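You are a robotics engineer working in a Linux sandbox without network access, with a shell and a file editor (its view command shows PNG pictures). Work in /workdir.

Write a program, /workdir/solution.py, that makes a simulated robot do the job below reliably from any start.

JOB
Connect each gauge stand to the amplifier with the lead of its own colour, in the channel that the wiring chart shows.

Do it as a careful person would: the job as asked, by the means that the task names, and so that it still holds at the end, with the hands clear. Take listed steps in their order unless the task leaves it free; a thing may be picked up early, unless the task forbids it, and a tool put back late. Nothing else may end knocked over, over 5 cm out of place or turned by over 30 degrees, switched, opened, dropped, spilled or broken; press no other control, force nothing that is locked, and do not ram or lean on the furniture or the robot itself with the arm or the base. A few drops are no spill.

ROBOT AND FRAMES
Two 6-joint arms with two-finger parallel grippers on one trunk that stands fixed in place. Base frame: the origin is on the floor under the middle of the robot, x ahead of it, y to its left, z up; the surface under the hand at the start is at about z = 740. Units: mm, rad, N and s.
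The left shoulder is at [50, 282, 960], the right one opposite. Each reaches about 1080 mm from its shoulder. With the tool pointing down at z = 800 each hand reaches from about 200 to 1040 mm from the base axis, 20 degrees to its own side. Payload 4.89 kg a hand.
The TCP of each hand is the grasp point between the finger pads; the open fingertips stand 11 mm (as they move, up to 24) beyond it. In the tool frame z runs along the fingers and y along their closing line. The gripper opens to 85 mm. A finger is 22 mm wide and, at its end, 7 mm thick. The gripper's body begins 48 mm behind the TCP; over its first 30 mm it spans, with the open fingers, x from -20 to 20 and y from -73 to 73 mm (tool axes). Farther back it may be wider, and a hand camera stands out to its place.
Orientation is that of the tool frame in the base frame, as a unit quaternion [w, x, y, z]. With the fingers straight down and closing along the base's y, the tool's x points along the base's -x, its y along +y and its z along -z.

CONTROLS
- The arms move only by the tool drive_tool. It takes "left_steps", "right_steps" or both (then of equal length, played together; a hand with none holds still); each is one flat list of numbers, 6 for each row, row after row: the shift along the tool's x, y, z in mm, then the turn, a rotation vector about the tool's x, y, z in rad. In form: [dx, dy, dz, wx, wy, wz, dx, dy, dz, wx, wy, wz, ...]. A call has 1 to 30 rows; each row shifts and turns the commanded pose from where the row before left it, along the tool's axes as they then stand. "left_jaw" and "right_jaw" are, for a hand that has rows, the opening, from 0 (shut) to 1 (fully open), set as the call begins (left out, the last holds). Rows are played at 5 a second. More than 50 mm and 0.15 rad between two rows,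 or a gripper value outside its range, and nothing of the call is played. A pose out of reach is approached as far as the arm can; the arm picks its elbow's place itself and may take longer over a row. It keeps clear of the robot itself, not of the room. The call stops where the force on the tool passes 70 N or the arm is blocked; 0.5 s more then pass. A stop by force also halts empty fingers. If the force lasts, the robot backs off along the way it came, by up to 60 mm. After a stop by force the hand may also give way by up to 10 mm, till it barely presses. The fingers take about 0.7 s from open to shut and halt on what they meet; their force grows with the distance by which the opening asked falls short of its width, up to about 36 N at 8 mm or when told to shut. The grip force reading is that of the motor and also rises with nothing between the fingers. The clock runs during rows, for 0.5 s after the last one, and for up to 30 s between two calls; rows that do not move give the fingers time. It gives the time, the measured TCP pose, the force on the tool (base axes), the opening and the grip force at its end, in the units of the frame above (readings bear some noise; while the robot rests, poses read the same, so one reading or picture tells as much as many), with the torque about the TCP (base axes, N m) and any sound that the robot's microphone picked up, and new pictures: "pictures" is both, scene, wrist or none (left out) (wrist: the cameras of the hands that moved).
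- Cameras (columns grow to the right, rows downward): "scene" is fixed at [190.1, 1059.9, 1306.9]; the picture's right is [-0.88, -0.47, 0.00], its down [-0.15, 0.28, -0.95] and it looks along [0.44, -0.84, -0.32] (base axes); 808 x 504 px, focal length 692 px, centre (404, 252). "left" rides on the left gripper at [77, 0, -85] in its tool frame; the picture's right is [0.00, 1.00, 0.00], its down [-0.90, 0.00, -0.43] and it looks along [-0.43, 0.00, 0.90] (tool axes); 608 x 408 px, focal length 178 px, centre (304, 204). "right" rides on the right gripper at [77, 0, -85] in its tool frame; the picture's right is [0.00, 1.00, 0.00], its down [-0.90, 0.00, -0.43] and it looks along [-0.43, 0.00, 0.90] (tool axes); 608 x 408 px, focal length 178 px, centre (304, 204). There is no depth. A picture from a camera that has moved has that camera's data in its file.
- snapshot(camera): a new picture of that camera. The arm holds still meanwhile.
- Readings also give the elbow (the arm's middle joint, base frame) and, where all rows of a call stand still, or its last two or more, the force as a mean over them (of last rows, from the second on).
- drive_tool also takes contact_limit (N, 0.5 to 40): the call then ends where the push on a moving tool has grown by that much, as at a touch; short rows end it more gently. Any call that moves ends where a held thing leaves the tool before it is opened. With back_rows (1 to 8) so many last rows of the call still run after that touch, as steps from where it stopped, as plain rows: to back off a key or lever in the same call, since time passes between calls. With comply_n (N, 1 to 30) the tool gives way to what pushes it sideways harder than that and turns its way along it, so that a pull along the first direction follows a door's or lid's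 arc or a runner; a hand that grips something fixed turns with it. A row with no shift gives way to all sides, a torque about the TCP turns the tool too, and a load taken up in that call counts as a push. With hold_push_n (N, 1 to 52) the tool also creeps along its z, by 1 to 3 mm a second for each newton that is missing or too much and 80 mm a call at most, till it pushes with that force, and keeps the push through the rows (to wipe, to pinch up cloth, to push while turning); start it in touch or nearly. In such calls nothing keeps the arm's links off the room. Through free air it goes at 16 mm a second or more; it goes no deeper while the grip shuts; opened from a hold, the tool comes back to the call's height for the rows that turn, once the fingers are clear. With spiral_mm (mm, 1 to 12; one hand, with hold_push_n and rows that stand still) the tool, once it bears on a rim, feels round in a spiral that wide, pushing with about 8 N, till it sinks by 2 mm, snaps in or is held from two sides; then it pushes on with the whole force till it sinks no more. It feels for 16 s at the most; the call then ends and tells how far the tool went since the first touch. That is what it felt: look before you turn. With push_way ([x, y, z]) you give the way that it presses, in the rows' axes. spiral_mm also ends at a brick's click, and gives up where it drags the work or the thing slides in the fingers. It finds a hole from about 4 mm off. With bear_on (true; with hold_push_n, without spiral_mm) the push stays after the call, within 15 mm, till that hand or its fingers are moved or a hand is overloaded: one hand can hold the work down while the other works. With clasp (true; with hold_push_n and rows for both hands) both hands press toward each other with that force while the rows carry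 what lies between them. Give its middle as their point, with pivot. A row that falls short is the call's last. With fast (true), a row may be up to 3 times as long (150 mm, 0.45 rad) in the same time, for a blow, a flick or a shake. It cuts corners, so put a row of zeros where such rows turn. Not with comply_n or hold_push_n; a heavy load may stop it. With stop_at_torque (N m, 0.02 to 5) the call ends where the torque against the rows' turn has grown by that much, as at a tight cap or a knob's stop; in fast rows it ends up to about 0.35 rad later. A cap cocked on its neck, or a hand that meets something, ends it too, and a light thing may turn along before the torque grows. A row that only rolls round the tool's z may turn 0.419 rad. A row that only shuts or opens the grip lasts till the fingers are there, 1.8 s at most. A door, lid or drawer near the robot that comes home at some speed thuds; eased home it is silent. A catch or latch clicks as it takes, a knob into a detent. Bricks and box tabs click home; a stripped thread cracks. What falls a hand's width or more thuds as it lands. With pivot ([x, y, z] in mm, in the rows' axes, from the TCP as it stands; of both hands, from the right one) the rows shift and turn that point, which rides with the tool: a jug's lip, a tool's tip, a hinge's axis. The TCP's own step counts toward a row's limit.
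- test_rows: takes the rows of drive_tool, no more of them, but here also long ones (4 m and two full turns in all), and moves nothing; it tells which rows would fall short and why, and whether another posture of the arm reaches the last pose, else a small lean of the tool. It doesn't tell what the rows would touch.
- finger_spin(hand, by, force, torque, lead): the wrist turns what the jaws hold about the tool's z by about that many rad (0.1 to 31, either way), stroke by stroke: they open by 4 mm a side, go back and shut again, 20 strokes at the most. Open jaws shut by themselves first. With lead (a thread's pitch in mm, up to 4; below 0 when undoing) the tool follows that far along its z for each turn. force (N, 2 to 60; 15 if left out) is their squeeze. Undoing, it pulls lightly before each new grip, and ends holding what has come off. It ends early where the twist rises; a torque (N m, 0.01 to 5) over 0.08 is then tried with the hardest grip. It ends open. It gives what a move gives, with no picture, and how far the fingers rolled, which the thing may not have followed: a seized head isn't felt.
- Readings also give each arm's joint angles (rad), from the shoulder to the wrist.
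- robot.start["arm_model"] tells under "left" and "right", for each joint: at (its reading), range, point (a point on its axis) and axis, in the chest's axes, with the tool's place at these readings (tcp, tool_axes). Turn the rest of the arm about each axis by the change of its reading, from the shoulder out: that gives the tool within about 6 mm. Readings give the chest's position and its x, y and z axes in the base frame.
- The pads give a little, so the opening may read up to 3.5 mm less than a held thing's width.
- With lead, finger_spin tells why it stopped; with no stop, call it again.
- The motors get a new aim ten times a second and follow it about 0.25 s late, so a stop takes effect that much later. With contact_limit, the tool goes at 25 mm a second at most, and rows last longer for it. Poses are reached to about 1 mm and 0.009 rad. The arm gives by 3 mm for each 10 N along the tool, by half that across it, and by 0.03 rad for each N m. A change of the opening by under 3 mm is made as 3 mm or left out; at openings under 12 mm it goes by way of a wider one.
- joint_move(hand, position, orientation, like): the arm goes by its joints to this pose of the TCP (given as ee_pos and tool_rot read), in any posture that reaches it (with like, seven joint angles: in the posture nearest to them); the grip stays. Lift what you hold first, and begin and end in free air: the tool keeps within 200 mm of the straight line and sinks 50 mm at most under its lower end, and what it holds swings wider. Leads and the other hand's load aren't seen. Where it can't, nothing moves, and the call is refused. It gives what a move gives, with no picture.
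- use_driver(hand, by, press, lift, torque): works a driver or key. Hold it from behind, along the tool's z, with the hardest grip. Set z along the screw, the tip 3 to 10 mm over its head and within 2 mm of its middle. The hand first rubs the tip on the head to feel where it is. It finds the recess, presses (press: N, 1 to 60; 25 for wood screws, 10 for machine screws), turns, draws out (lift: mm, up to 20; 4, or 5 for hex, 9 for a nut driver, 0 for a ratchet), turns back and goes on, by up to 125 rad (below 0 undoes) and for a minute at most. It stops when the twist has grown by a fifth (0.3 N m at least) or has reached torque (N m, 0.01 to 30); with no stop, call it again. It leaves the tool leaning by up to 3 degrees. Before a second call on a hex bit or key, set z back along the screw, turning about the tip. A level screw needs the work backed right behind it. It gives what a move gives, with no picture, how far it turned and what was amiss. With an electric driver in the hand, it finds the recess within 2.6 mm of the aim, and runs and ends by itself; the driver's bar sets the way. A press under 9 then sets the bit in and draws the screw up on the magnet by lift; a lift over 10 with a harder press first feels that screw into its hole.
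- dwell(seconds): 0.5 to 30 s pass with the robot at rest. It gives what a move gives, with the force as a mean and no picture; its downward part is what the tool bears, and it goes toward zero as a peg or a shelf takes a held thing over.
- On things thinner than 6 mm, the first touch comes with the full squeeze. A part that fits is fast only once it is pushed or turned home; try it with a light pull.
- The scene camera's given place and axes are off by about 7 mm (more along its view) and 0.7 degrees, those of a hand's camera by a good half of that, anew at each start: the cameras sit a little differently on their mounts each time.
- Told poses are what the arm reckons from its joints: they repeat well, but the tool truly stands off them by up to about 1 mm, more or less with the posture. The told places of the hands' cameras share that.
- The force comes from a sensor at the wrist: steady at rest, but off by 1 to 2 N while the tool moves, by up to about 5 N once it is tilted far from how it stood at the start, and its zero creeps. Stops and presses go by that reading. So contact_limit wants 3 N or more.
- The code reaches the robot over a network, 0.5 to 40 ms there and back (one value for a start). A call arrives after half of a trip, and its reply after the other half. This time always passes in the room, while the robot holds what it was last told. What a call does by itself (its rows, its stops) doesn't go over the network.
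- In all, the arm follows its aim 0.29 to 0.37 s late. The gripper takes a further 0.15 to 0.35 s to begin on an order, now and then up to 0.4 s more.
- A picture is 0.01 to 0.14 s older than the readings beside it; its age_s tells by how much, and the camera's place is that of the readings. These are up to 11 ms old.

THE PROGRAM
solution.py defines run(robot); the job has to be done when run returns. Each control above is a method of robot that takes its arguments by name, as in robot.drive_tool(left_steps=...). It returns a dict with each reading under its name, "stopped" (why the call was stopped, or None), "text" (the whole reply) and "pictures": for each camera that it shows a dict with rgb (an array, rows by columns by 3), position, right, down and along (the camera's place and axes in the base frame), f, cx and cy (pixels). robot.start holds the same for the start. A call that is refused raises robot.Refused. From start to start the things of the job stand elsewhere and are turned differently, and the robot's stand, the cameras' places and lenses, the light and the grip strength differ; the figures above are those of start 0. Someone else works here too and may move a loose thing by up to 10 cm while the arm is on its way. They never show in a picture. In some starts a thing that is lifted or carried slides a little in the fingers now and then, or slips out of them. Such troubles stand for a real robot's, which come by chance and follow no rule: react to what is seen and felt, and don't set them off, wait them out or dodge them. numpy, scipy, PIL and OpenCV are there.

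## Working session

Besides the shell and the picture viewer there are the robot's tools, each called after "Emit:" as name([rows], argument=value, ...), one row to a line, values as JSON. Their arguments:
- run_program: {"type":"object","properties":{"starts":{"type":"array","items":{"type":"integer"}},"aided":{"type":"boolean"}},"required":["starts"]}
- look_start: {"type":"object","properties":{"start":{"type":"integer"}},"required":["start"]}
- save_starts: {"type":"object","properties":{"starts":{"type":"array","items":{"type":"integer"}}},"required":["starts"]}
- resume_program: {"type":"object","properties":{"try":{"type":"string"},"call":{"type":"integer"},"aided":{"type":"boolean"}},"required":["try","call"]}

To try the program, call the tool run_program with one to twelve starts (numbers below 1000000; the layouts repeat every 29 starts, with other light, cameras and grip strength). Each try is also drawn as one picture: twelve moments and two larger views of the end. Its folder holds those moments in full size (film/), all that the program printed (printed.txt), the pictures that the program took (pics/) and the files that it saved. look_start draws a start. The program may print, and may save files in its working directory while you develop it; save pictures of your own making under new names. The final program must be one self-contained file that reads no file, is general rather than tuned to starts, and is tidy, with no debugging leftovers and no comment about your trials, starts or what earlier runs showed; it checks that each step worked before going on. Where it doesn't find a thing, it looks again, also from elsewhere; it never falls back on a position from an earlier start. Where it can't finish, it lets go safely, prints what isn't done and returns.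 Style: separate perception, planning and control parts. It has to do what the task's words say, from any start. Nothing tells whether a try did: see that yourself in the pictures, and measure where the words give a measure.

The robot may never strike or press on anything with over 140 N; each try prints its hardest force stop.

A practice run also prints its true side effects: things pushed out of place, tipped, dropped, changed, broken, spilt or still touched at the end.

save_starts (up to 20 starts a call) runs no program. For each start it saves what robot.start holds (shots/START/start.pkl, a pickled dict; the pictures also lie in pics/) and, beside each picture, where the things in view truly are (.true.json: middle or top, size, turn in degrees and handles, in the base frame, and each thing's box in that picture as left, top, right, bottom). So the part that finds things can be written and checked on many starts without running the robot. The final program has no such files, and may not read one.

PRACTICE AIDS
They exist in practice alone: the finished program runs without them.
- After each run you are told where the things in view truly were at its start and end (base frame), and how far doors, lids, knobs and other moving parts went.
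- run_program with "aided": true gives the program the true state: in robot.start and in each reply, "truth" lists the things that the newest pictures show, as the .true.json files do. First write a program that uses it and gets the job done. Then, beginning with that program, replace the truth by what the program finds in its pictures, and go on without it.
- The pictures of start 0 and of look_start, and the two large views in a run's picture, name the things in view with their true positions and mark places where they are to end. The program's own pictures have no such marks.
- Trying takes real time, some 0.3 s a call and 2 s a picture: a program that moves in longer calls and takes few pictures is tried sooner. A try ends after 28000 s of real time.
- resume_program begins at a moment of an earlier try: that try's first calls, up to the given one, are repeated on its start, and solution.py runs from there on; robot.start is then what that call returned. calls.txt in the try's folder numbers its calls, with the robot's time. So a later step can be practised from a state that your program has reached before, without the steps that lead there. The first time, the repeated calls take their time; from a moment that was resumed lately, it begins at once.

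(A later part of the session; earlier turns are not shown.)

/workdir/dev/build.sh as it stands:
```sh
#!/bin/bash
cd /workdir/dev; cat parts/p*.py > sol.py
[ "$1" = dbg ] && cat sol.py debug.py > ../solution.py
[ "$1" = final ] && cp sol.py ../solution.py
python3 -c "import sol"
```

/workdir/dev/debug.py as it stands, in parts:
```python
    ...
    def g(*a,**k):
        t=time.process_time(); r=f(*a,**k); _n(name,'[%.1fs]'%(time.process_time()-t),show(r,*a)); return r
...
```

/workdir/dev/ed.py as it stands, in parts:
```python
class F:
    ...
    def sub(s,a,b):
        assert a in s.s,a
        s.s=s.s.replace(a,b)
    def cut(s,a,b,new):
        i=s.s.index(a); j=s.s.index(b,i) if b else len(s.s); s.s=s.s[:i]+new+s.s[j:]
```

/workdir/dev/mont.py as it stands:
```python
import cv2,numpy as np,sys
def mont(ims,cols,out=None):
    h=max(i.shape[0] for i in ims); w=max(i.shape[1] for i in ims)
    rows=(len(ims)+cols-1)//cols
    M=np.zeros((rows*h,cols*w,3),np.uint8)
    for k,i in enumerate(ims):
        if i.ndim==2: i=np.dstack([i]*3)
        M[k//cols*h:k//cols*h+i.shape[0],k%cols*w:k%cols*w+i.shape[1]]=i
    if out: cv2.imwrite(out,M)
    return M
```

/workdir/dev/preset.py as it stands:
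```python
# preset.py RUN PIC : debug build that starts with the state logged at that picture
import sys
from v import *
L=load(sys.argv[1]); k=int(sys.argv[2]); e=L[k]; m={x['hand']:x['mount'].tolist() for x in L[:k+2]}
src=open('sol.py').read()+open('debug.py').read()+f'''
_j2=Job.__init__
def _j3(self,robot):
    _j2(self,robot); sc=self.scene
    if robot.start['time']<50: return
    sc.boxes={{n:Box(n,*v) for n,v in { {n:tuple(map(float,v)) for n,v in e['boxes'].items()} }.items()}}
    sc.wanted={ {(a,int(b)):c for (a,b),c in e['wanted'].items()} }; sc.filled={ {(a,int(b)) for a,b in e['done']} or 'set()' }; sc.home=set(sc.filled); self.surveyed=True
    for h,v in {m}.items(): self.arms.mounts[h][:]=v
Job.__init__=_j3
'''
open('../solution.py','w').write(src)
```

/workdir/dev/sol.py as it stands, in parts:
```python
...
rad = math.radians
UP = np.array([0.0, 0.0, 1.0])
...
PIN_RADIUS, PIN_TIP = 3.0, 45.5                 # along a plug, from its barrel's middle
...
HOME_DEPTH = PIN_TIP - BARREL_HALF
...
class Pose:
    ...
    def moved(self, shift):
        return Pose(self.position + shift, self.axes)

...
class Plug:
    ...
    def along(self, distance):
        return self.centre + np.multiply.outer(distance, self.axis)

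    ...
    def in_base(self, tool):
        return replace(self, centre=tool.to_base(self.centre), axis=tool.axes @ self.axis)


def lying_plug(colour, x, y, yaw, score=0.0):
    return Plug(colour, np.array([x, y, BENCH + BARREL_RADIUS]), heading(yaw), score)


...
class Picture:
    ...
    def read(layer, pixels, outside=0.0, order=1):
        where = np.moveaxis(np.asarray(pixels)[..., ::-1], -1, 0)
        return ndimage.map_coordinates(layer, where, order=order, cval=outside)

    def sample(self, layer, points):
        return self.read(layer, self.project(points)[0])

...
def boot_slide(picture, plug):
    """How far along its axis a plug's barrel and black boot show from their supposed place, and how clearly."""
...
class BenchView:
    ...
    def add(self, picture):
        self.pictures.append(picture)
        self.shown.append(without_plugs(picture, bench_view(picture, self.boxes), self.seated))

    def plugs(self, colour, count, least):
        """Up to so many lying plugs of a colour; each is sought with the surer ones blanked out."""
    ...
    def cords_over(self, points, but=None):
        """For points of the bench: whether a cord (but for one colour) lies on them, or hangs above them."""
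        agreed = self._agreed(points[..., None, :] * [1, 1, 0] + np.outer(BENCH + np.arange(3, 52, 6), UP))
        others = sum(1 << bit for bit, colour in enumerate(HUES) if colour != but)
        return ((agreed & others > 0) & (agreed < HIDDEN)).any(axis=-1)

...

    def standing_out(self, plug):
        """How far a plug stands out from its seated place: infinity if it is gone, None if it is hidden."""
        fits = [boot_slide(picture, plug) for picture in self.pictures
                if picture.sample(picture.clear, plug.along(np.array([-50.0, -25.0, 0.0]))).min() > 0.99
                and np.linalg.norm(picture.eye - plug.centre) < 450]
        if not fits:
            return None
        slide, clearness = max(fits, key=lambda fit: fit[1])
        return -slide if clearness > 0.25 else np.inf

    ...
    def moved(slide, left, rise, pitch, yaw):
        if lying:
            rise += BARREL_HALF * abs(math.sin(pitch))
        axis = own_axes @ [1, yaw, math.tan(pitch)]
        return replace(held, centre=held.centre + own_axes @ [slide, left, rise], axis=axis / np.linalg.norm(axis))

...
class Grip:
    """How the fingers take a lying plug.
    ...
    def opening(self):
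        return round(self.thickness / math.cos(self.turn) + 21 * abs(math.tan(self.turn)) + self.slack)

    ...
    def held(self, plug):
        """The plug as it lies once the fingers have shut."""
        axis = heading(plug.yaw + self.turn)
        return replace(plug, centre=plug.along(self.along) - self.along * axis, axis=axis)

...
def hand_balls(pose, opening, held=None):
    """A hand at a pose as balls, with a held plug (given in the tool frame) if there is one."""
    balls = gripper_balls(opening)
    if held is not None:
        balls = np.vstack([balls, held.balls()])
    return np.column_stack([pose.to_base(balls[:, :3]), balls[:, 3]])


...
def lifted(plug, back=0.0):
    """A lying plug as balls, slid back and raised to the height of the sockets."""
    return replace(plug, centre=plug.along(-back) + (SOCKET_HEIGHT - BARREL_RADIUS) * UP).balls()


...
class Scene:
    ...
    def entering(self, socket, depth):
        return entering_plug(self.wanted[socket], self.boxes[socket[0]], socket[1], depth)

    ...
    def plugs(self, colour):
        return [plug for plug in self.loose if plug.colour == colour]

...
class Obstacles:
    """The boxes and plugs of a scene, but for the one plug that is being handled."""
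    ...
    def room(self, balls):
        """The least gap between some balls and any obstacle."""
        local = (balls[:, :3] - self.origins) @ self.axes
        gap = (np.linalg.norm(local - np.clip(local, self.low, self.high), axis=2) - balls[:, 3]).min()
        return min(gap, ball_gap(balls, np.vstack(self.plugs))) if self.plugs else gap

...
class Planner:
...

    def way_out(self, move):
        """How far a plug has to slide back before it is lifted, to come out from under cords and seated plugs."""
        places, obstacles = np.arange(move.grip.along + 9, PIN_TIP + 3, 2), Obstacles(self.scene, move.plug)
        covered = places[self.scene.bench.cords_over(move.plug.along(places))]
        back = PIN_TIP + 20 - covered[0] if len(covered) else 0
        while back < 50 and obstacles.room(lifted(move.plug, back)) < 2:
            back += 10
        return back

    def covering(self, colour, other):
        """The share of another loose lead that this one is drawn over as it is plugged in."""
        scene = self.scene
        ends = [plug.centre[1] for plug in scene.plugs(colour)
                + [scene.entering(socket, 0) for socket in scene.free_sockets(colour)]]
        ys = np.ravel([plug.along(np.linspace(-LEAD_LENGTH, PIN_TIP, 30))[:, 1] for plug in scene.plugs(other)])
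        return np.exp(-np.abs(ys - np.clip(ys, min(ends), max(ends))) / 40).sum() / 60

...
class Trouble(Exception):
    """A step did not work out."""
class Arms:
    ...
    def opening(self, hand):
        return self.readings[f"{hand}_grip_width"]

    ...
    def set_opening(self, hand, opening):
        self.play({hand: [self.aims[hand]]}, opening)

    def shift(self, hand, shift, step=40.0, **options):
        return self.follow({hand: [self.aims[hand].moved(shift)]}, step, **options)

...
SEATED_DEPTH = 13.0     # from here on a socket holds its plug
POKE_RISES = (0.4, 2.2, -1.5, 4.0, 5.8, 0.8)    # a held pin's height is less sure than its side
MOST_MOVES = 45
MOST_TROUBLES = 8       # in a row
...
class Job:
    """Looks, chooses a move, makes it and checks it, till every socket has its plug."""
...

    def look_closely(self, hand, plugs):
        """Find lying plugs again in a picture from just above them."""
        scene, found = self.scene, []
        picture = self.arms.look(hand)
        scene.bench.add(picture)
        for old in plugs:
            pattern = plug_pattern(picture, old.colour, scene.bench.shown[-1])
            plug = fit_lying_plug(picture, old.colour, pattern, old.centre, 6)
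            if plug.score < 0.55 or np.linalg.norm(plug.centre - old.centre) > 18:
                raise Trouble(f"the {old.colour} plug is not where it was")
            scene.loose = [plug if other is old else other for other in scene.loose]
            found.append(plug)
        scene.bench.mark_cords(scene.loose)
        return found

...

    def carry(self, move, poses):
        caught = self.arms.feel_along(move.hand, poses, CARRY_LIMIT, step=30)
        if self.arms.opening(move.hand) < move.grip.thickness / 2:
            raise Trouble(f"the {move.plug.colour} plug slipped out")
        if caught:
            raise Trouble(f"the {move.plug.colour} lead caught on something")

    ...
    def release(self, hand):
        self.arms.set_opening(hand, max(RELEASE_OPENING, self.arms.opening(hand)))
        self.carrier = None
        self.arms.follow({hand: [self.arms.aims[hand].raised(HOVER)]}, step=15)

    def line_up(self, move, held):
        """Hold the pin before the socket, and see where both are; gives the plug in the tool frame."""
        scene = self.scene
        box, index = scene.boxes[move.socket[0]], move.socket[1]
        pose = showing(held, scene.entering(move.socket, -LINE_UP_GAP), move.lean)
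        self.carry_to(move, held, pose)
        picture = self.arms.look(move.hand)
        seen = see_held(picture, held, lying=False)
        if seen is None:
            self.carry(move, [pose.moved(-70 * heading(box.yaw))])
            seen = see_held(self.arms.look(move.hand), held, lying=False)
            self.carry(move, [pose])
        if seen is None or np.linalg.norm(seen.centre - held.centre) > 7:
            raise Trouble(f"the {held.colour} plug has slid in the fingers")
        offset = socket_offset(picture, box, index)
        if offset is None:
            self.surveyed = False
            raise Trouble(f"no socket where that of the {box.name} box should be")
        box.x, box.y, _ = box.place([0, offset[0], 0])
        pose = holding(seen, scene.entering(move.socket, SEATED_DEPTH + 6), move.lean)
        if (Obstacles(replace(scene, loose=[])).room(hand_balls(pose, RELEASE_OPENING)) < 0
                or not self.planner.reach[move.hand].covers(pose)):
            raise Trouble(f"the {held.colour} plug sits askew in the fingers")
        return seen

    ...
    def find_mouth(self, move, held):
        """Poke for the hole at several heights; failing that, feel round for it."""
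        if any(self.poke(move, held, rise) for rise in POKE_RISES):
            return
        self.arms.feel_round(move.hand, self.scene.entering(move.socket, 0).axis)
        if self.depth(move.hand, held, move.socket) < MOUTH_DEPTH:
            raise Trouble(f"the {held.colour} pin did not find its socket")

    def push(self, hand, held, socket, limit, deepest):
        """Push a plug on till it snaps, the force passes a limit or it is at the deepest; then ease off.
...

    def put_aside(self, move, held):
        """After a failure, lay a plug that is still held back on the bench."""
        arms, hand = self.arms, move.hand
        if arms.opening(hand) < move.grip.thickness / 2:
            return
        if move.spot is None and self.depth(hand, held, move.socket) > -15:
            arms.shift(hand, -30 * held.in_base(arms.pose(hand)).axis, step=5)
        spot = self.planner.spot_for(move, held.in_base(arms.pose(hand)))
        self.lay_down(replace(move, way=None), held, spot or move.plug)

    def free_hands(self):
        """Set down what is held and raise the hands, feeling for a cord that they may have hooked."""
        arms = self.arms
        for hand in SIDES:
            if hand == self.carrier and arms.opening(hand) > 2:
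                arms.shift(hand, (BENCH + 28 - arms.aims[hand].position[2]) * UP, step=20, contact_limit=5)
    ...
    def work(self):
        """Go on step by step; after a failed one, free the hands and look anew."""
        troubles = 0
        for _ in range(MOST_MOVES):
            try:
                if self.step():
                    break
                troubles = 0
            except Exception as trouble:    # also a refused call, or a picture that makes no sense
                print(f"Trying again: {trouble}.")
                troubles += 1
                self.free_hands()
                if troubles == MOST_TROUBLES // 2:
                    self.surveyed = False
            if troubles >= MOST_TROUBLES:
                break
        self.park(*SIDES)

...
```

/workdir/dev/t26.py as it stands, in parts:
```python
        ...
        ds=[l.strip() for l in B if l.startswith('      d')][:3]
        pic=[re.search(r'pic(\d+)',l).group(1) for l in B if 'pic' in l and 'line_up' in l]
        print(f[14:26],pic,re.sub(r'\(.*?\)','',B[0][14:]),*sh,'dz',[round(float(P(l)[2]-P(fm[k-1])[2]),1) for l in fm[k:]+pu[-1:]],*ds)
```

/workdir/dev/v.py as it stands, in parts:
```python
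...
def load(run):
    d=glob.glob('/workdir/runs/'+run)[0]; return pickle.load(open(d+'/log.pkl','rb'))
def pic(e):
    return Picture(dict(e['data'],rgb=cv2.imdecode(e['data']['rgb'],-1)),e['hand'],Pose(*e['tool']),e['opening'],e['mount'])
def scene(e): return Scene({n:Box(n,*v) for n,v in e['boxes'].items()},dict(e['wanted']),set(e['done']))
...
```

```bash
cd /workdir/dev; cat v.py | head -50; python - <<'E'
import glob,re,ast
rows=[]
for f in sorted(glob.glob('../runs/02[2-8]_*/notes.txt')+glob.glob('../runs/01[78]_*/notes.txt')):
    L=open(f).read().split('\n')
    for i,l in enumerate(L):
        if l.startswith('see_held') and 'line_up' in L[i-1]:
            v=ast.literal_eval(l.split('] ',1)[1])
            if v and (abs(v[2])>1.8 or abs(v[0])>3):
                nxt=[x for x in L[i:i+90] if x.startswith('TROUBLE') or 'snap' in x or x.startswith('look_over')][0]
                w=re.search(r' w([\d.]+)',L[i-2])
                print(f.split('/')[2],v,w and w.group(1),nxt[:110])
            rows.append(v)
print(len(rows))
E
```

```text
import pickle,sys,glob
from sol import *
from mont import mont
def load(run):
    d=glob.glob('/workdir/runs/'+run)[0]; return pickle.load(open(d+'/log.pkl','rb'))
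def pic(e):
    return Picture(dict(e['data'],rgb=cv2.imdecode(e['data']['rgb'],-1)),e['hand'],Pose(*e['tool']),e['opening'],e['mount'])
def scene(e): return Scene({n:Box(n,*v) for n,v in e['boxes'].items()},dict(e['wanted']),set(e['done']))
def bgr(p,g=190): return np.clip(p.rgb[...,::-1]*g,0,255).astype(np.uint8)
def crop(p,c,w,h,k,marks=()):
    M=np.array([[-k,0,k*(c[0]+w/2)],[0,-k,k*(c[1]+h/2)]],float)
    im=cv2.warpAffine(bgr(p,230),M,(int(w*k),int(h*k)),flags=cv2.INTER_CUBIC)
    for m in marks:
        q=M@np.r_[m,1]; cv2.circle(im,(round(q[0]),round(q[1])),2,(255,0,255),-1)
    return im
def label(im,t): im=np.ascontiguousarray(im); cv2.putText(im,str(t),(3,14),0,.5,(255,255,255),1); return im
if __name__=='__main__':
    L=load(sys.argv[1]); ims=[label(bgr(pic(L[int(k)]))[::-1,::-1],'%s %s'%(k,L[int(k)]['who'])) for k in sys.argv[2:]]
    mont(ims,2,'/workdir/dev/m0.png')
017_start128 [0.4, -0.2, 2.7, 3.6] 14.1    #138 t321.2 rt659 press_home/push R[777.7, -74.8, 803.7] F[-25.0, -5.5, 6.0] w6.5 e7.2/0.023 snap 
017_start130 [0.3, 0.1, 2.6, 4.2] 13.9    #312 t717.3 rt1547 insert/push R[757.9, -26.8, 802.5] F[-11.4, -0.9, 1.8] w13.9 e2.2/0.003 snap 
017_start131 [0.5, 0.3, 4.0, 4.1] 14.0    #75 t259.2 rt583 insert/push R[787.4, -357.9, 801.7] F[-9.4, 3.0, 1.5] w14.0 e1.8/0.011 snap 
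017_start136 [0.4, -0.2, 2.2, 2.4] 14.0    #94 t280.8 rt660 press_home/push R[730.8, -339.9, 804.3] F[-29.3, 3.4, 8.3] w6.0 e9.2/0.024 snap 
018_start125 [0.4, -0.2, 2.8, 3.5] 14.0    #395 t844.3 rt1473 insert/push R[829.3, 77.7, 802.3] F[-9.8, -1.2, 0.2] w14.0 e4.7/0.010 snap 
018_start131 [0.4, -0.0, 2.6, 2.4] 14.0    #359 t823.5 rt1564 insert/push R[785.0, -32.5, 802.7] F[-11.8, 3.9, -2.0] w14.0 e5.4/0.009 snap 
018_start142 [-0.0, 1.1, -3.8, -13.1] 14.1    #76 t219.0 rt403 insert/push R[756.4, -401.1, 804.1] F[-11.7, 1.7, -0.3] w13.7 e3.2/0.011 snap 
018_start147 [0.3, -0.2, 2.2, 2.5] 14.0    #62 t160.5 rt233 insert/push R[778.3, -419.8, 803.6] F[-9.2, -0.3, -0.6] w14.0 e2.5/0.013 snap 
018_start147 [0.3, -0.4, 3.8, 7.3] 14.0    #352 t723.1 rt1303 press_home/push L[732.0, -70.7, 800.4] F[-16.9, 0.2, -0.2] w7.6 e5.9/0.012 snap 
018_start149 [-0.6, 0.1, -2.4, 0.6] 14.0    #306 t579.3 rt1070 press_home/push L[836.6, 29.9, 800.0] F[-19.3, 0.3, -0.2] w7.6 e7.3/0.022 snap 
018_start156 [0.4, -0.1, 2.7, 3.4] 14.0    #140 t280.0 rt415 press_home/push R[778.4, -50.1, 798.9] F[-12.9, 1.5, -0.1] w7.5 e4.1/0.013 snap 
018_start162 [0.6, 0.4, 3.3, 3.2] 14.0    #78 t211.9 rt375 insert/push R[831.3, -361.3, 803.4] F[-14.6, -5.2, -0.5] w14.0 e4.1/0.012 snap 
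022_start196 [-0.8, 0.4, -2.9, 1.1] 14.1    #246 t515.2 rt965 press_home/push L[828.2, 171.9, 799.4] F[-14.6, -0.9, 0.4] w7.6 e4.2/0.010 snap Traceback (most recent call last):
  File "<stdin>", line 9, in <module>
IndexError: list index out of range
```

```bash
cd /workdir/dev; python - <<'E'
import glob,re,ast
rows=[]
for f in sorted(glob.glob('../runs/02[2-8]_*/notes.txt')):
    L=open(f).read().split('\n')
    for i,l in enumerate(L):
        if l.startswith('see_held') and 'line_up' in L[i-1]:
            v=ast.literal_eval(l.split('] ',1)[1])
            if v and (v[2]<-1.5 or abs(v[0])>3):
                nxt=([x for x in L[i:i+190] if x.startswith('TROUBLE') or 'snap' in x or x.startswith('look_over')]+[''])[0]
                w=re.search(r' w([\d.]+)',L[i-2])
                print(f.split('/')[2],v,w and w.group(1),nxt[:110])
            rows.append(v)
print(len(rows))
E
cat > t37.py <<'E'
from v import *
import os
from multiprocessing import Pool
def one(d):
    L=pickle.load(open(d+'/log.pkl','rb')); out=[]; i=0
    while i<len(L)-1:
        if L[i]['who'].startswith('look_over_bench') and L[i+1]['who'].startswith('look_over_bench'):
            sc=scene(L[i]); P=[pic(L[i]),pic(L[i+1])]
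            for s in sc.wanted:
                plug=sc.entering(s,HOME_DEPTH)
                fits=[boot_slide(p,plug) for p in P if p.sample(p.clear,plug.along(np.array([-50.,-25,0]))).min()>.99 and np.linalg.norm(p.eye-plug.centre)<450]
                if fits:
                    sl,c=max(fits,key=lambda f:f[1]); out.append((os.path.basename(d),i,s,s in sc.filled,-sl,c,min(f[1] for f in fits),len(fits)))
            i+=2
        else: i+=1
    return out
if __name__=='__main__':
    ds=[os.path.dirname(f) for f in sorted(glob.glob('../runs/02[4-8]_*/log.pkl'))]
    R=sum(Pool(4).map(one,ds),[]); pickle.dump(R,open('t37.pkl','wb'))
    for fl in (True,False):
        c=np.array([r[5] for r in R if r[3]==fl]); print(fl,len(c),np.percentile(c,[0,1,5,25,50,75,95,99,100]).round(2))
    for r in sorted([r for r in R if not r[3]],key=lambda r:-r[5])[:45]: print(r[:3],r[4],round(r[5],2),round(r[6],2),r[7])
E
time python t37.py
```

```text
022_start196 [-0.8, 0.4, -2.9, 1.1] 14.1    #246 t515.2 rt965 press_home/push L[828.2, 171.9, 799.4] F[-14.6, -0.9, 0.4] w7.6 e4.2/0.010 snap 
022_start197 [-0.5, 0.1, -1.8, 1.5] 14.0    #147 t285.1 rt501 insert/push L[807.4, 278.6, 807.9] F[-16.2, 2.3, 0.4] w14.0 e6.2/0.015 snap 
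025_start307 [-0.4, 0.0, -1.6, 0.7] 13.9    #166 t366.5 rt665 press_home/push L[821.8, 132.1, 799.0] F[-17.0, 0.3, 0.7] w7.6 e5.6/0.014 snap 
026_start314 [-0.6, -0.3, -2.2, 1.8] 14.0    #287 t570.1 rt979 press_home/push L[764.3, -179.7, 799.8] F[-13.5, 2.5, 0.1] w7.6 e3.8/0.015 snap 
028_start402 [-1.0, 0.5, -3.9, 1.5] 13.7 TROUBLE the blue plug swings in the fingers instead of going in
028_start402 [-0.4, -0.1, -1.6, 0.8] 14.0    #347 t687.4 rt965 press_home/push L[796.4, -82.9, 799.1] F[-15.3, -0.7, 0.8] w7.4 e5.9/0.016 snap 
392
True 1573 [0.16 0.29 0.4  0.52 0.63 0.72 0.77 0.8  0.84]
False 2280 [0.   0.   0.   0.   0.03 0.11 0.36 0.61 0.75]
('025_start294', 47, ('green', 0)) -6.0 0.75 0.75 1
('025_start294', 27, ('green', 0)) -6.0 0.75 0.75 1
('025_start294', 41, ('green', 0)) -6.0 0.75 0.75 1
('025_start294', 35, ('green', 0)) -6.0 0.74 0.74 1
('025_start294', 12, ('green', 0)) -6.0 0.74 0.74 1
('025_start294', 32, ('green', 0)) -6.0 0.73 0.73 1
('025_start294', 18, ('green', 0)) -6.0 0.73 0.73 1
('025_start294', 21, ('green', 0)) -6.0 0.72 0.72 1
('025_start294', 38, ('green', 0)) -6.0 0.72 0.72 1
('025_start294', 44, ('green', 0)) -6.0 0.71 0.71 1
('025_start294', 24, ('green', 0)) -6.0 0.69 0.69 1
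('025_start294', 15, ('green', 0)) -6.0 0.68 0.68 1
('028_start402', 103, ('amplifier', 3)) 16.0 0.64 0.57 2
('024_start304', 15, ('red', 0)) -6.0 0.63 0.63 1
('024_start301', 18, ('green', 0)) -6.0 0.63 0.63 1
('028_start402', 90, ('amplifier', 3)) 16.0 0.63 0.51 2
('024_start304', 51, ('red', 0)) -6.0 0.62 0.62 1
('028_start402', 71, ('amplifier', 3)) 16.0 0.62 0.55 2
('028_start402', 98, ('amplifier', 3)) 16.0 0.62 0.55 2
('028_start402', 63, ('amplifier', 3)) 16.0 0.61 0.53 2
('024_start304', 41, ('red', 0)) -6.0 0.61 0.61 1
('024_start304', 36, ('red', 0)) -6.0 0.61 0.61 1
('024_start301', 12, ('green', 0)) -6.0 0.61 0.61 1
('024_start304', 46, ('red', 0)) -6.0 0.61 0.61 1
('028_start402', 93, ('amplifier', 3)) 16.0 0.61 0.54 2
('028_start402', 57, ('amplifier', 3)) 16.0 0.61 0.52 2
('028_start402', 52, ('amplifier', 3)) 16.0 0.61 0.54 2
('024_start304', 59, ('red', 0)) -6.0 0.61 0.61 1
('028_start402', 95, ('amplifier', 3)) 15.5 0.6 0.54 2
('028_start402', 68, ('amplifier', 3)) 16.0 0.6 0.54 2
('028_start402', 77, ('amplifier', 3)) 16.5 0.6 0.53 2
('024_start301', 15, ('green', 0)) -6.0 0.6 0.6 1
('028_start402', 47, ('amplifier', 3)) 16.0 0.6 0.57 2
('028_start402', 100, ('amplifier', 3)) 15.5 0.6 0.54 2
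('024_start304', 28, ('red', 0)) -6.0 0.6 0.6 1
('024_start304', 31, ('red', 0)) -6.0 0.6 0.6 1
('024_start304', 23, ('red', 0)) -6.0 0.59 0.59 1
('024_start304', 56, ('red', 0)) -6.0 0.59 0.59 1
('024_start304', 12, ('red', 0)) -6.0 0.59 0.59 1
('028_start402', 105, ('amplifier', 3)) 15.5 0.59 0.54 2
('024_start304', 18, ('red', 0)) -6.0 0.58 0.58 1
('025_start309', 43, ('blue', 0)) -6.0 0.58 0.58 1
('028_start402', 74, ('amplifier', 3)) 16.0 0.58 0.55 2
('025_start309', 21, ('blue', 0)) -6.0 0.53 0.53 1
('025_start309', 18, ('blue', 0)) -6.0 0.53 0.53 1
real	0m33.413s
user	1m2.779s
sys	0m0.880s
```

```bash
cd /workdir/dev; python - <<'E'
import pickle,numpy as np
R=pickle.load(open('t37.pkl','rb'))
F=[r for r in R if not r[3] and r[4]>-2 and r[0]!='028_start402']
for r in sorted(F,key=lambda r:-r[5])[:25]: print(r[:3],r[4],round(r[5],2),round(r[6],2),r[7])
print(len(F))
for st in (True,False):
    c=np.array([r[5] for r in R if r[3] and (r[2][0]=='amplifier')==st]); print(st,np.percentile(c,[1,5,10,25,50]).round(2))
E
```

```text
('025_start296', 15, ('amplifier', 3)) 1.0 0.44 0.06 2
('025_start296', 12, ('amplifier', 3)) 1.0 0.43 0.06 2
('025_start296', 18, ('amplifier', 3)) 1.0 0.42 0.06 2
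('024_start297', 23, ('amplifier', 0)) 20.5 0.39 0.0 2
('024_start297', 28, ('amplifier', 0)) 20.0 0.39 0.0 2
('025_start294', 18, ('blue', 0)) 22.0 0.38 0.38 1
('025_start294', 15, ('blue', 0)) 22.0 0.38 0.38 1
('025_start294', 21, ('blue', 0)) 22.0 0.38 0.38 1
('025_start294', 24, ('blue', 0)) 22.0 0.38 0.38 1
('025_start294', 12, ('blue', 0)) 22.0 0.37 0.37 1
('026_start294', 18, ('blue', 0)) 22.0 0.37 0.37 1
('026_start323', 28, ('blue', 0)) 22.0 0.37 0.37 1
('026_start294', 12, ('blue', 0)) 22.0 0.37 0.37 1
('026_start294', 23, ('blue', 0)) 22.0 0.37 0.37 1
('026_start294', 15, ('blue', 0)) 22.0 0.37 0.37 1
('024_start297', 18, ('amplifier', 0)) 20.0 0.37 0.0 2
('026_start323', 23, ('blue', 0)) 22.0 0.37 0.37 1
('026_start323', 12, ('blue', 0)) 22.0 0.37 0.37 1
('026_start323', 18, ('blue', 0)) 22.0 0.37 0.37 1
('026_start294', 28, ('blue', 0)) 22.0 0.37 0.37 1
('024_start297', 12, ('amplifier', 0)) 20.0 0.37 0.0 2
('026_start323', 15, ('blue', 0)) 22.0 0.37 0.37 1
('024_start298', 23, ('yellow', 0)) 11.5 0.36 0.36 1
('024_start297', 15, ('amplifier', 0)) 20.0 0.34 0.0 2
('024_start298', 16, ('yellow', 0)) 11.5 0.34 0.34 1
1178
True [0.4  0.43 0.46 0.52 0.62]
False [0.27 0.35 0.42 0.51 0.64]
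```

```bash
cd /workdir/dev; cat ed.py; cat > t38.py <<'E'
from v import *
import os,re
for f in sorted(glob.glob('../runs/02[2-8]_*/notes.txt')):
    N=open(f).read().split('\n'); L=None
    for i,l in enumerate(N):
        if l.startswith('way_out') and float(l.split()[-1])>0:
            L=L or pickle.load(open(f.replace('notes.txt','log.pkl'),'rb'))
            j=max(k for k in range(i) if N[k].startswith('replan'))
            m=re.search(r'\] (\w)\((-?\d+),(-?\d+),(-?\d+)\|.*? t(\d+) s(-?\d+) a(-?\d+)',N[j]); c,*v=m.groups(); x,y,yaw,t,s,a=map(float,v)
            k=int(re.search(r'pic(\d+)',[n for n in N[:j] if ' pic' in n][-1]).group(1))
            sc=scene(L[k]); ob=Obstacles(sc); plug=lying_plug('red',x,y,rad(yaw)); g=Grip(rad(t),rad(s),a); back=float(l.split()[-1])
            pose=g.pose(plug)
            rooms=[round(ob.room(hand_balls(pose.moved(-b*plug.axis),round(g.thickness)))) for b in np.arange(0,back+1,10)]
            lift=[round(ob.room(lifted(plug,b))) for b in np.arange(0,51,10)]
            tr=[n for n in N[i:i+4] if 'TROUBLE' in n]
            if min(rooms)<4 or min(lift)<2 or tr: print(f.split('/')[2],c,x,y,yaw,t,s,a,'back',back,rooms,lift,tr)
            else: print('.',end='')
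E
python t38.py
```

```text
class F:
    def __init__(s,n): import glob; s.p=glob.glob('/workdir/dev/parts/p%d*'%n)[0] if isinstance(n,int) else '/workdir/dev/'+n; s.s=open(s.p).read()
    def __enter__(s): return s
    def __exit__(s,t,*a):
        if t is None: open(s.p,'w').write(s.s)
    def sub(s,a,b):
        assert a in s.s,a
        s.s=s.s.replace(a,b)
    def cut(s,a,b,new):
        i=s.s.index(a); j=s.s.index(b,i) if b else len(s.s); s.s=s.s[:i]+new+s.s[j:]
.024_start290 y 792.0 282.0 -9.0 28.0 -15.0 0.0 back 10.0 [9, 11] [-2, 8, 18, 28, 34, 36] []
024_start292 r 741.0 -457.0 -62.0 20.0 -180.0 0.0 back 50.0 [3, 5, -1, -9, -8, -10] [-2, -3, -6, -6, -6, -2] ['TROUBLE the red lead caught on something']
.026_start323 b 840.0 99.0 -170.0 20.0 165.0 0.0 back 50.0 [-3, -2, -5, -5, -4, -7] [-3, -6, -7, -7, -7, -7] ['TROUBLE the blue lead caught on something']
026_start323 b 846.0 101.0 -4.0 20.0 0.0 -6.0 back 50.0 [-2, -1, 0, 7, 14, 23] [-5, -7, -7, -7, -7, -3] []
026_start323 b 842.0 39.0 10.0 20.0 0.0 0.0 back 10.0 [25, 27] [-1, 9, 18, 28, 38, 48] []
028_start408 r 739.0 -453.0 -60.0 20.0 -180.0 -6.0 back 50.0 [3, 0, -8, -8, -8, -7] [-2, -4, -5, -5, -6, -1] ['TROUBLE the red lead caught on something']
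```

```bash
cd /workdir/dev; ls parts; python - <<'E'
from ed import F
import glob
def part(text):
    return [int(p.split('/')[-1][1]) for p in glob.glob('parts/p*.py') if text in open(p).read()][0]
with F(part('def way_out')) as f:
    f.cut('    def way_out','    def covering','''    def way_out(self, move):
        """How far to slide a plug back before it is lifted, to bring it out from under cords and seated plugs."""
        plug, grip = move.plug, move.grip
        obstacles, fixed = Obstacles(self.scene, plug), Obstacles(replace(self.scene, loose=[]))
        places = np.arange(grip.along + 9, PIN_TIP + 3, 2)
        covered = places[self.scene.bench.cords_over(plug.along(places))]
        uncovered = PIN_TIP + 16 - covered[0] if len(covered) else 0
        backs = np.arange(0, max(uncovered, 60) + 10, 10)
        rooms = [fixed.room(hand_balls(grip.pose(plug).moved(-back * plug.axis), round(grip.thickness)))
                 for back in backs]
        return max(backs[np.minimum.accumulate(rooms) >= min(rooms[0], 1)],
                   key=lambda back: (min(back, uncovered), min(obstacles.room(lifted(plug, back)), 2)))

''')
with F(part('def standing_out')) as f:
    f.sub('def standing_out(self, plug):','def standing_out(self, plug, least=0.25):')
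    f.sub('if clearness > 0.25 else np.inf','if clearness > least else np.inf')
with F(part('def put_aside')) as f:
    f.sub('''        if seen is None or np.linalg.norm(seen.centre - held.centre) > 7:
''','''        if (seen is None or np.linalg.norm(seen.centre - held.centre) > 7
                or (held.centre - seen.centre) @ pose.axes[2] > DEEPEST_SAG):
''')
    f.sub('''POKE_RISES =''','''DEEPEST_SAG = 3.0       # a plug that hangs lower in the fingers is squeezed out by a push
POKE_RISES =''')
    f.cut('    def put_aside','        spot = self.planner.spot_for','''    def put_aside(self, move, held):
        """After a failure, lay a plug that is still held back on the bench.

        One that was lost at its socket may have stayed in it; pressing on it will tell.
        """
        arms, hand = self.arms, move.hand
        plug = held.in_base(arms.pose(hand))
        at_socket = np.linalg.norm(plug.centre - self.scene.entering(move.socket, 10).centre) < 26
        if at_socket and self.holds(move):
            arms.shift(hand, -30 * plug.axis, step=5)
        if not self.holds(move):
            if at_socket:
                self.scene.filled.add(move.socket)
            return
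''')
    f.sub('''    def carry(self, move, poses):''','''    def holds(self, move):
        return self.arms.opening(move.hand) > move.grip.thickness / 2

    def carry(self, move, poses):''')
    f.sub('''        if self.arms.opening(move.hand) < move.grip.thickness / 2:
            raise''','''        if not self.holds(move):
            raise''')
    f.sub('''    def look_closely(self''','''    def recheck_sockets(self):
        """Count the sockets as filled in which the last look over the bench clearly shows a plug."""
        scene = self.scene
        for socket in set(scene.wanted) - scene.filled if scene.bench else ():
            gap = scene.bench.standing_out(scene.entering(socket, HOME_DEPTH), least=0.45)
            if gap is not None and -2 < gap < 21:
                scene.filled.add(socket)

    def look_closely(self''')
    f.sub('''                if troubles == MOST_TROUBLES // 2:
''','''                if troubles % 3 == 2:
                    self.recheck_sockets()
                if troubles == MOST_TROUBLES // 2:
''')
E
./build.sh dbg; awk 'length>120' sol.py; grep -n "def put_aside" -A20 sol.py; grep -n "def work" -A22 sol.py
```

```text
p0_head.py
p1_picture.py
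p2_boxes.py
p3_chart.py
p4_plugs.py
p5_plan.py
p6_control.py
p7_job.py
2056:    def put_aside(self, move, held):
2057-        """After a failure, lay a plug that is still held back on the bench.
2058-
2059-        One that was lost at its socket may have stayed in it; pressing on it will tell.
2060-        """
2061-        arms, hand = self.arms, move.hand
2062-        plug = held.in_base(arms.pose(hand))
2063-        at_socket = np.linalg.norm(plug.centre - self.scene.entering(move.socket, 10).centre) < 26
2064-        if at_socket and self.holds(move):
2065-            arms.shift(hand, -30 * plug.axis, step=5)
2066-        if not self.holds(move):
2067-            if at_socket:
2068-                self.scene.filled.add(move.socket)
2069-            return
2070-        spot = self.planner.spot_for(move, held.in_base(arms.pose(hand)))
2071-        self.lay_down(replace(move, way=None), held, spot or move.plug)
2072-
2073-    def free_hands(self):
2074-        """Set down what is held and raise the hands, feeling for a cord that they may have hooked."""
2075-        arms = self.arms
2076-        for hand in SIDES:
2132:    def work(self):
2133-        """Go on step by step; after a failed one, free the hands and look anew."""
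2134-        troubles = 0
2135-        for _ in range(MOST_MOVES):
2136-            try:
2137-                if self.step():
2138-                    break
2139-                troubles = 0
2140-            except Exception as trouble:    # also a refused call, or a picture that makes no sense
2141-                print(f"Trying again: {trouble}.")
2142-                troubles += 1
2143-                self.free_hands()
2144-                if troubles % 3 == 2:
2145-                    self.recheck_sockets()
2146-                if troubles == MOST_TROUBLES // 2:
2147-                    self.surveyed = False
2148-            if troubles >= MOST_TROUBLES:
2149-                break
2150-        self.park(*SIDES)
2151-
2152-    def report(self):
2153-        if not self.scene.wanted:
2154-            print("Not done: no lead is connected.")
```

```bash
cd /workdir/dev; python - <<'E'
from ed import F
with F(7) as f:
    f.sub("for socket in set(scene.wanted) - scene.filled if scene.bench else ():","for socket in set(scene.wanted) - scene.filled:")
E
./build.sh dbg; python preset.py 028_start402 68; sed -n 434,437p ../runs/028_start402/calls.txt
```

```text
434 866.3 s drive_tool
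435 868.0 s drive_tool
436 871.2 s drive_tool
437 871.2 s snapshot
```

Emit:
resume_program(try="028_start402", call=436)

```text
start 402: the program ran to its end; ended at 975 s after 54 calls; force stops 0; side effects: none; picture: runs/029_start402/film.png
truly, at the start (base frame, mm): red lead middle [706.0, -181.0, 743.0]; red plug middle [657.0, -34.0, 747.0], turned 16.0 degrees; red plug middle [698.0, -26.0, 747.0], turned 17.0 degrees; blue lead middle [794.0, 331.0, 743.0]; blue plug middle [774.0, 182.0, 747.0], turned -7.0 degrees; blue plug middle [815.0, 175.0, 747.0], turned 169.0 degrees; yellow lead middle [679.0, 296.0, 743.0]; yellow plug middle [680.0, 141.0, 747.0], turned -179.0 degrees; yellow plug middle [721.0, 147.0, 747.0], turned 12.0 degrees; green lead middle [791.0, -117.0, 743.0]; green plug middle [755.0, 28.0, 747.0], turned 22.0 degrees; green plug middle [795.0, 41.0, 747.0], turned -164.0 degrees; gauge stand middle [882.0, 280.0, 834.0], turned -77.0 degrees; gauge stand middle [875.0, -201.0, 834.0], turned -111.0 degrees
truly, at the end (base frame, mm): red lead middle [722.0, 251.0, 764.0]; red plug middle [837.0, 123.0, 785.0], turned -62.0 degrees; red plug middle [846.0, 389.0, 785.0], turned 97.0 degrees; blue lead middle [691.0, 120.0, 759.0]; blue plug middle [836.0, 23.0, 785.0], turned -94.0 degrees; blue plug middle [820.0, 266.0, 785.0], turned 105.0 degrees; yellow lead middle [722.0, 45.0, 766.0]; yellow plug middle [836.0, 173.0, 785.0], turned 177.0 degrees; yellow plug middle [841.0, -78.0, 785.0], turned -93.0 degrees; green lead middle [697.0, -37.0, 773.0]; green plug middle [836.0, 73.0, 785.0], turned -91.0 degrees; green plug middle [815.0, -178.0, 785.0], turned -104.0 degrees
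Trying again: the blue plug is not where it was.
Trying again: the blue plug is not where it was.
All four stands are connected.
```

```bash
cd /workdir/dev; grep -n "DEEPEST_SAG\|def recheck_sockets\|def holds" sol.py; ./build.sh dbg; python preset.py 028_start402 42; cat >> ../solution.py <<'E'
DEEPEST_SAG=99
_ins=Job.insert; _once=[]
def _i2(self,move,held):
    if _once: return _ins(self,move,held)
    _once.append(1)
    self.find_mouth(move,held); self.push(move.hand,held,move.socket,10,14)
    self.release(move.hand); self.arms.set_opening(move.hand,0)
    self.arms.shift(move.hand,-40*UP,step=10,contact_limit=5)
    raise Trouble('forced loss')
Job.insert=_i2
_st2=Job.step
def _s3(self):
    if ('amplifier',3) in self.scene.home: return True
    return _st2(self)
Job.step=_s3
E
sed -n 241,243p ../runs/028_start402/calls.txt
```

```text
1665:DEEPEST_SAG = 3.0       # a plug that hangs lower in the fingers is squeezed out by a push
1786:    def recheck_sockets(self):
1874:    def holds(self, move):
1919:                or (held.centre - seen.centre) @ pose.axes[2] > DEEPEST_SAG):
241 474.1 s drive_tool
242 477.3 s drive_tool
243 477.3 s snapshot
```

Emit:
resume_program(try="028_start402", call=242)

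```text
start 402: the program ran to its end; ended at 607 s after 68 calls; force stops 0; side effects: none; picture: runs/030_start402/film.png
truly, at the start (base frame, mm): red lead middle [706.0, -181.0, 743.0]; red plug middle [657.0, -34.0, 747.0], turned 16.0 degrees; red plug middle [698.0, -26.0, 747.0], turned 17.0 degrees; blue lead middle [794.0, 331.0, 743.0]; blue plug middle [774.0, 182.0, 747.0], turned -7.0 degrees; blue plug middle [815.0, 175.0, 747.0], turned 169.0 degrees; yellow lead middle [679.0, 296.0, 743.0]; yellow plug middle [680.0, 141.0, 747.0], turned -179.0 degrees; yellow plug middle [721.0, 147.0, 747.0], turned 12.0 degrees; green lead middle [791.0, -117.0, 743.0]; green plug middle [755.0, 28.0, 747.0], turned 22.0 degrees; green plug middle [795.0, 41.0, 747.0], turned -164.0 degrees; gauge stand middle [882.0, 280.0, 834.0], turned -77.0 degrees; gauge stand middle [875.0, -201.0, 834.0], turned -111.0 degrees
truly, at the end (base frame, mm): red lead middle [748.0, -516.0, 743.0]; red plug middle [696.0, -371.0, 747.0], turned 25.0 degrees; red plug middle [736.0, -358.0, 747.0], turned 14.0 degrees; blue lead middle [691.0, 123.0, 762.0]; blue plug middle [836.0, 23.0, 785.0], turned -87.0 degrees; blue plug middle [820.0, 266.0, 785.0], turned 104.0 degrees; yellow lead middle [737.0, 653.0, 743.0]; yellow plug middle [694.0, 501.0, 747.0], turned 138.0 degrees; yellow plug middle [736.0, 500.0, 747.0], turned -1.0 degrees; green lead middle [696.0, -37.0, 774.0]; green plug middle [836.0, 73.0, 785.0], turned -91.0 degrees; green plug middle [815.0, -178.0, 785.0], turned -105.0 degrees
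Trying again: forced loss.
Not done: the red lead is not in the red stand.
Not done: the red lead is not in channel 2.
Not done: the yellow lead is not in the yellow stand.
Not done: the yellow lead is not in channel 1.
```

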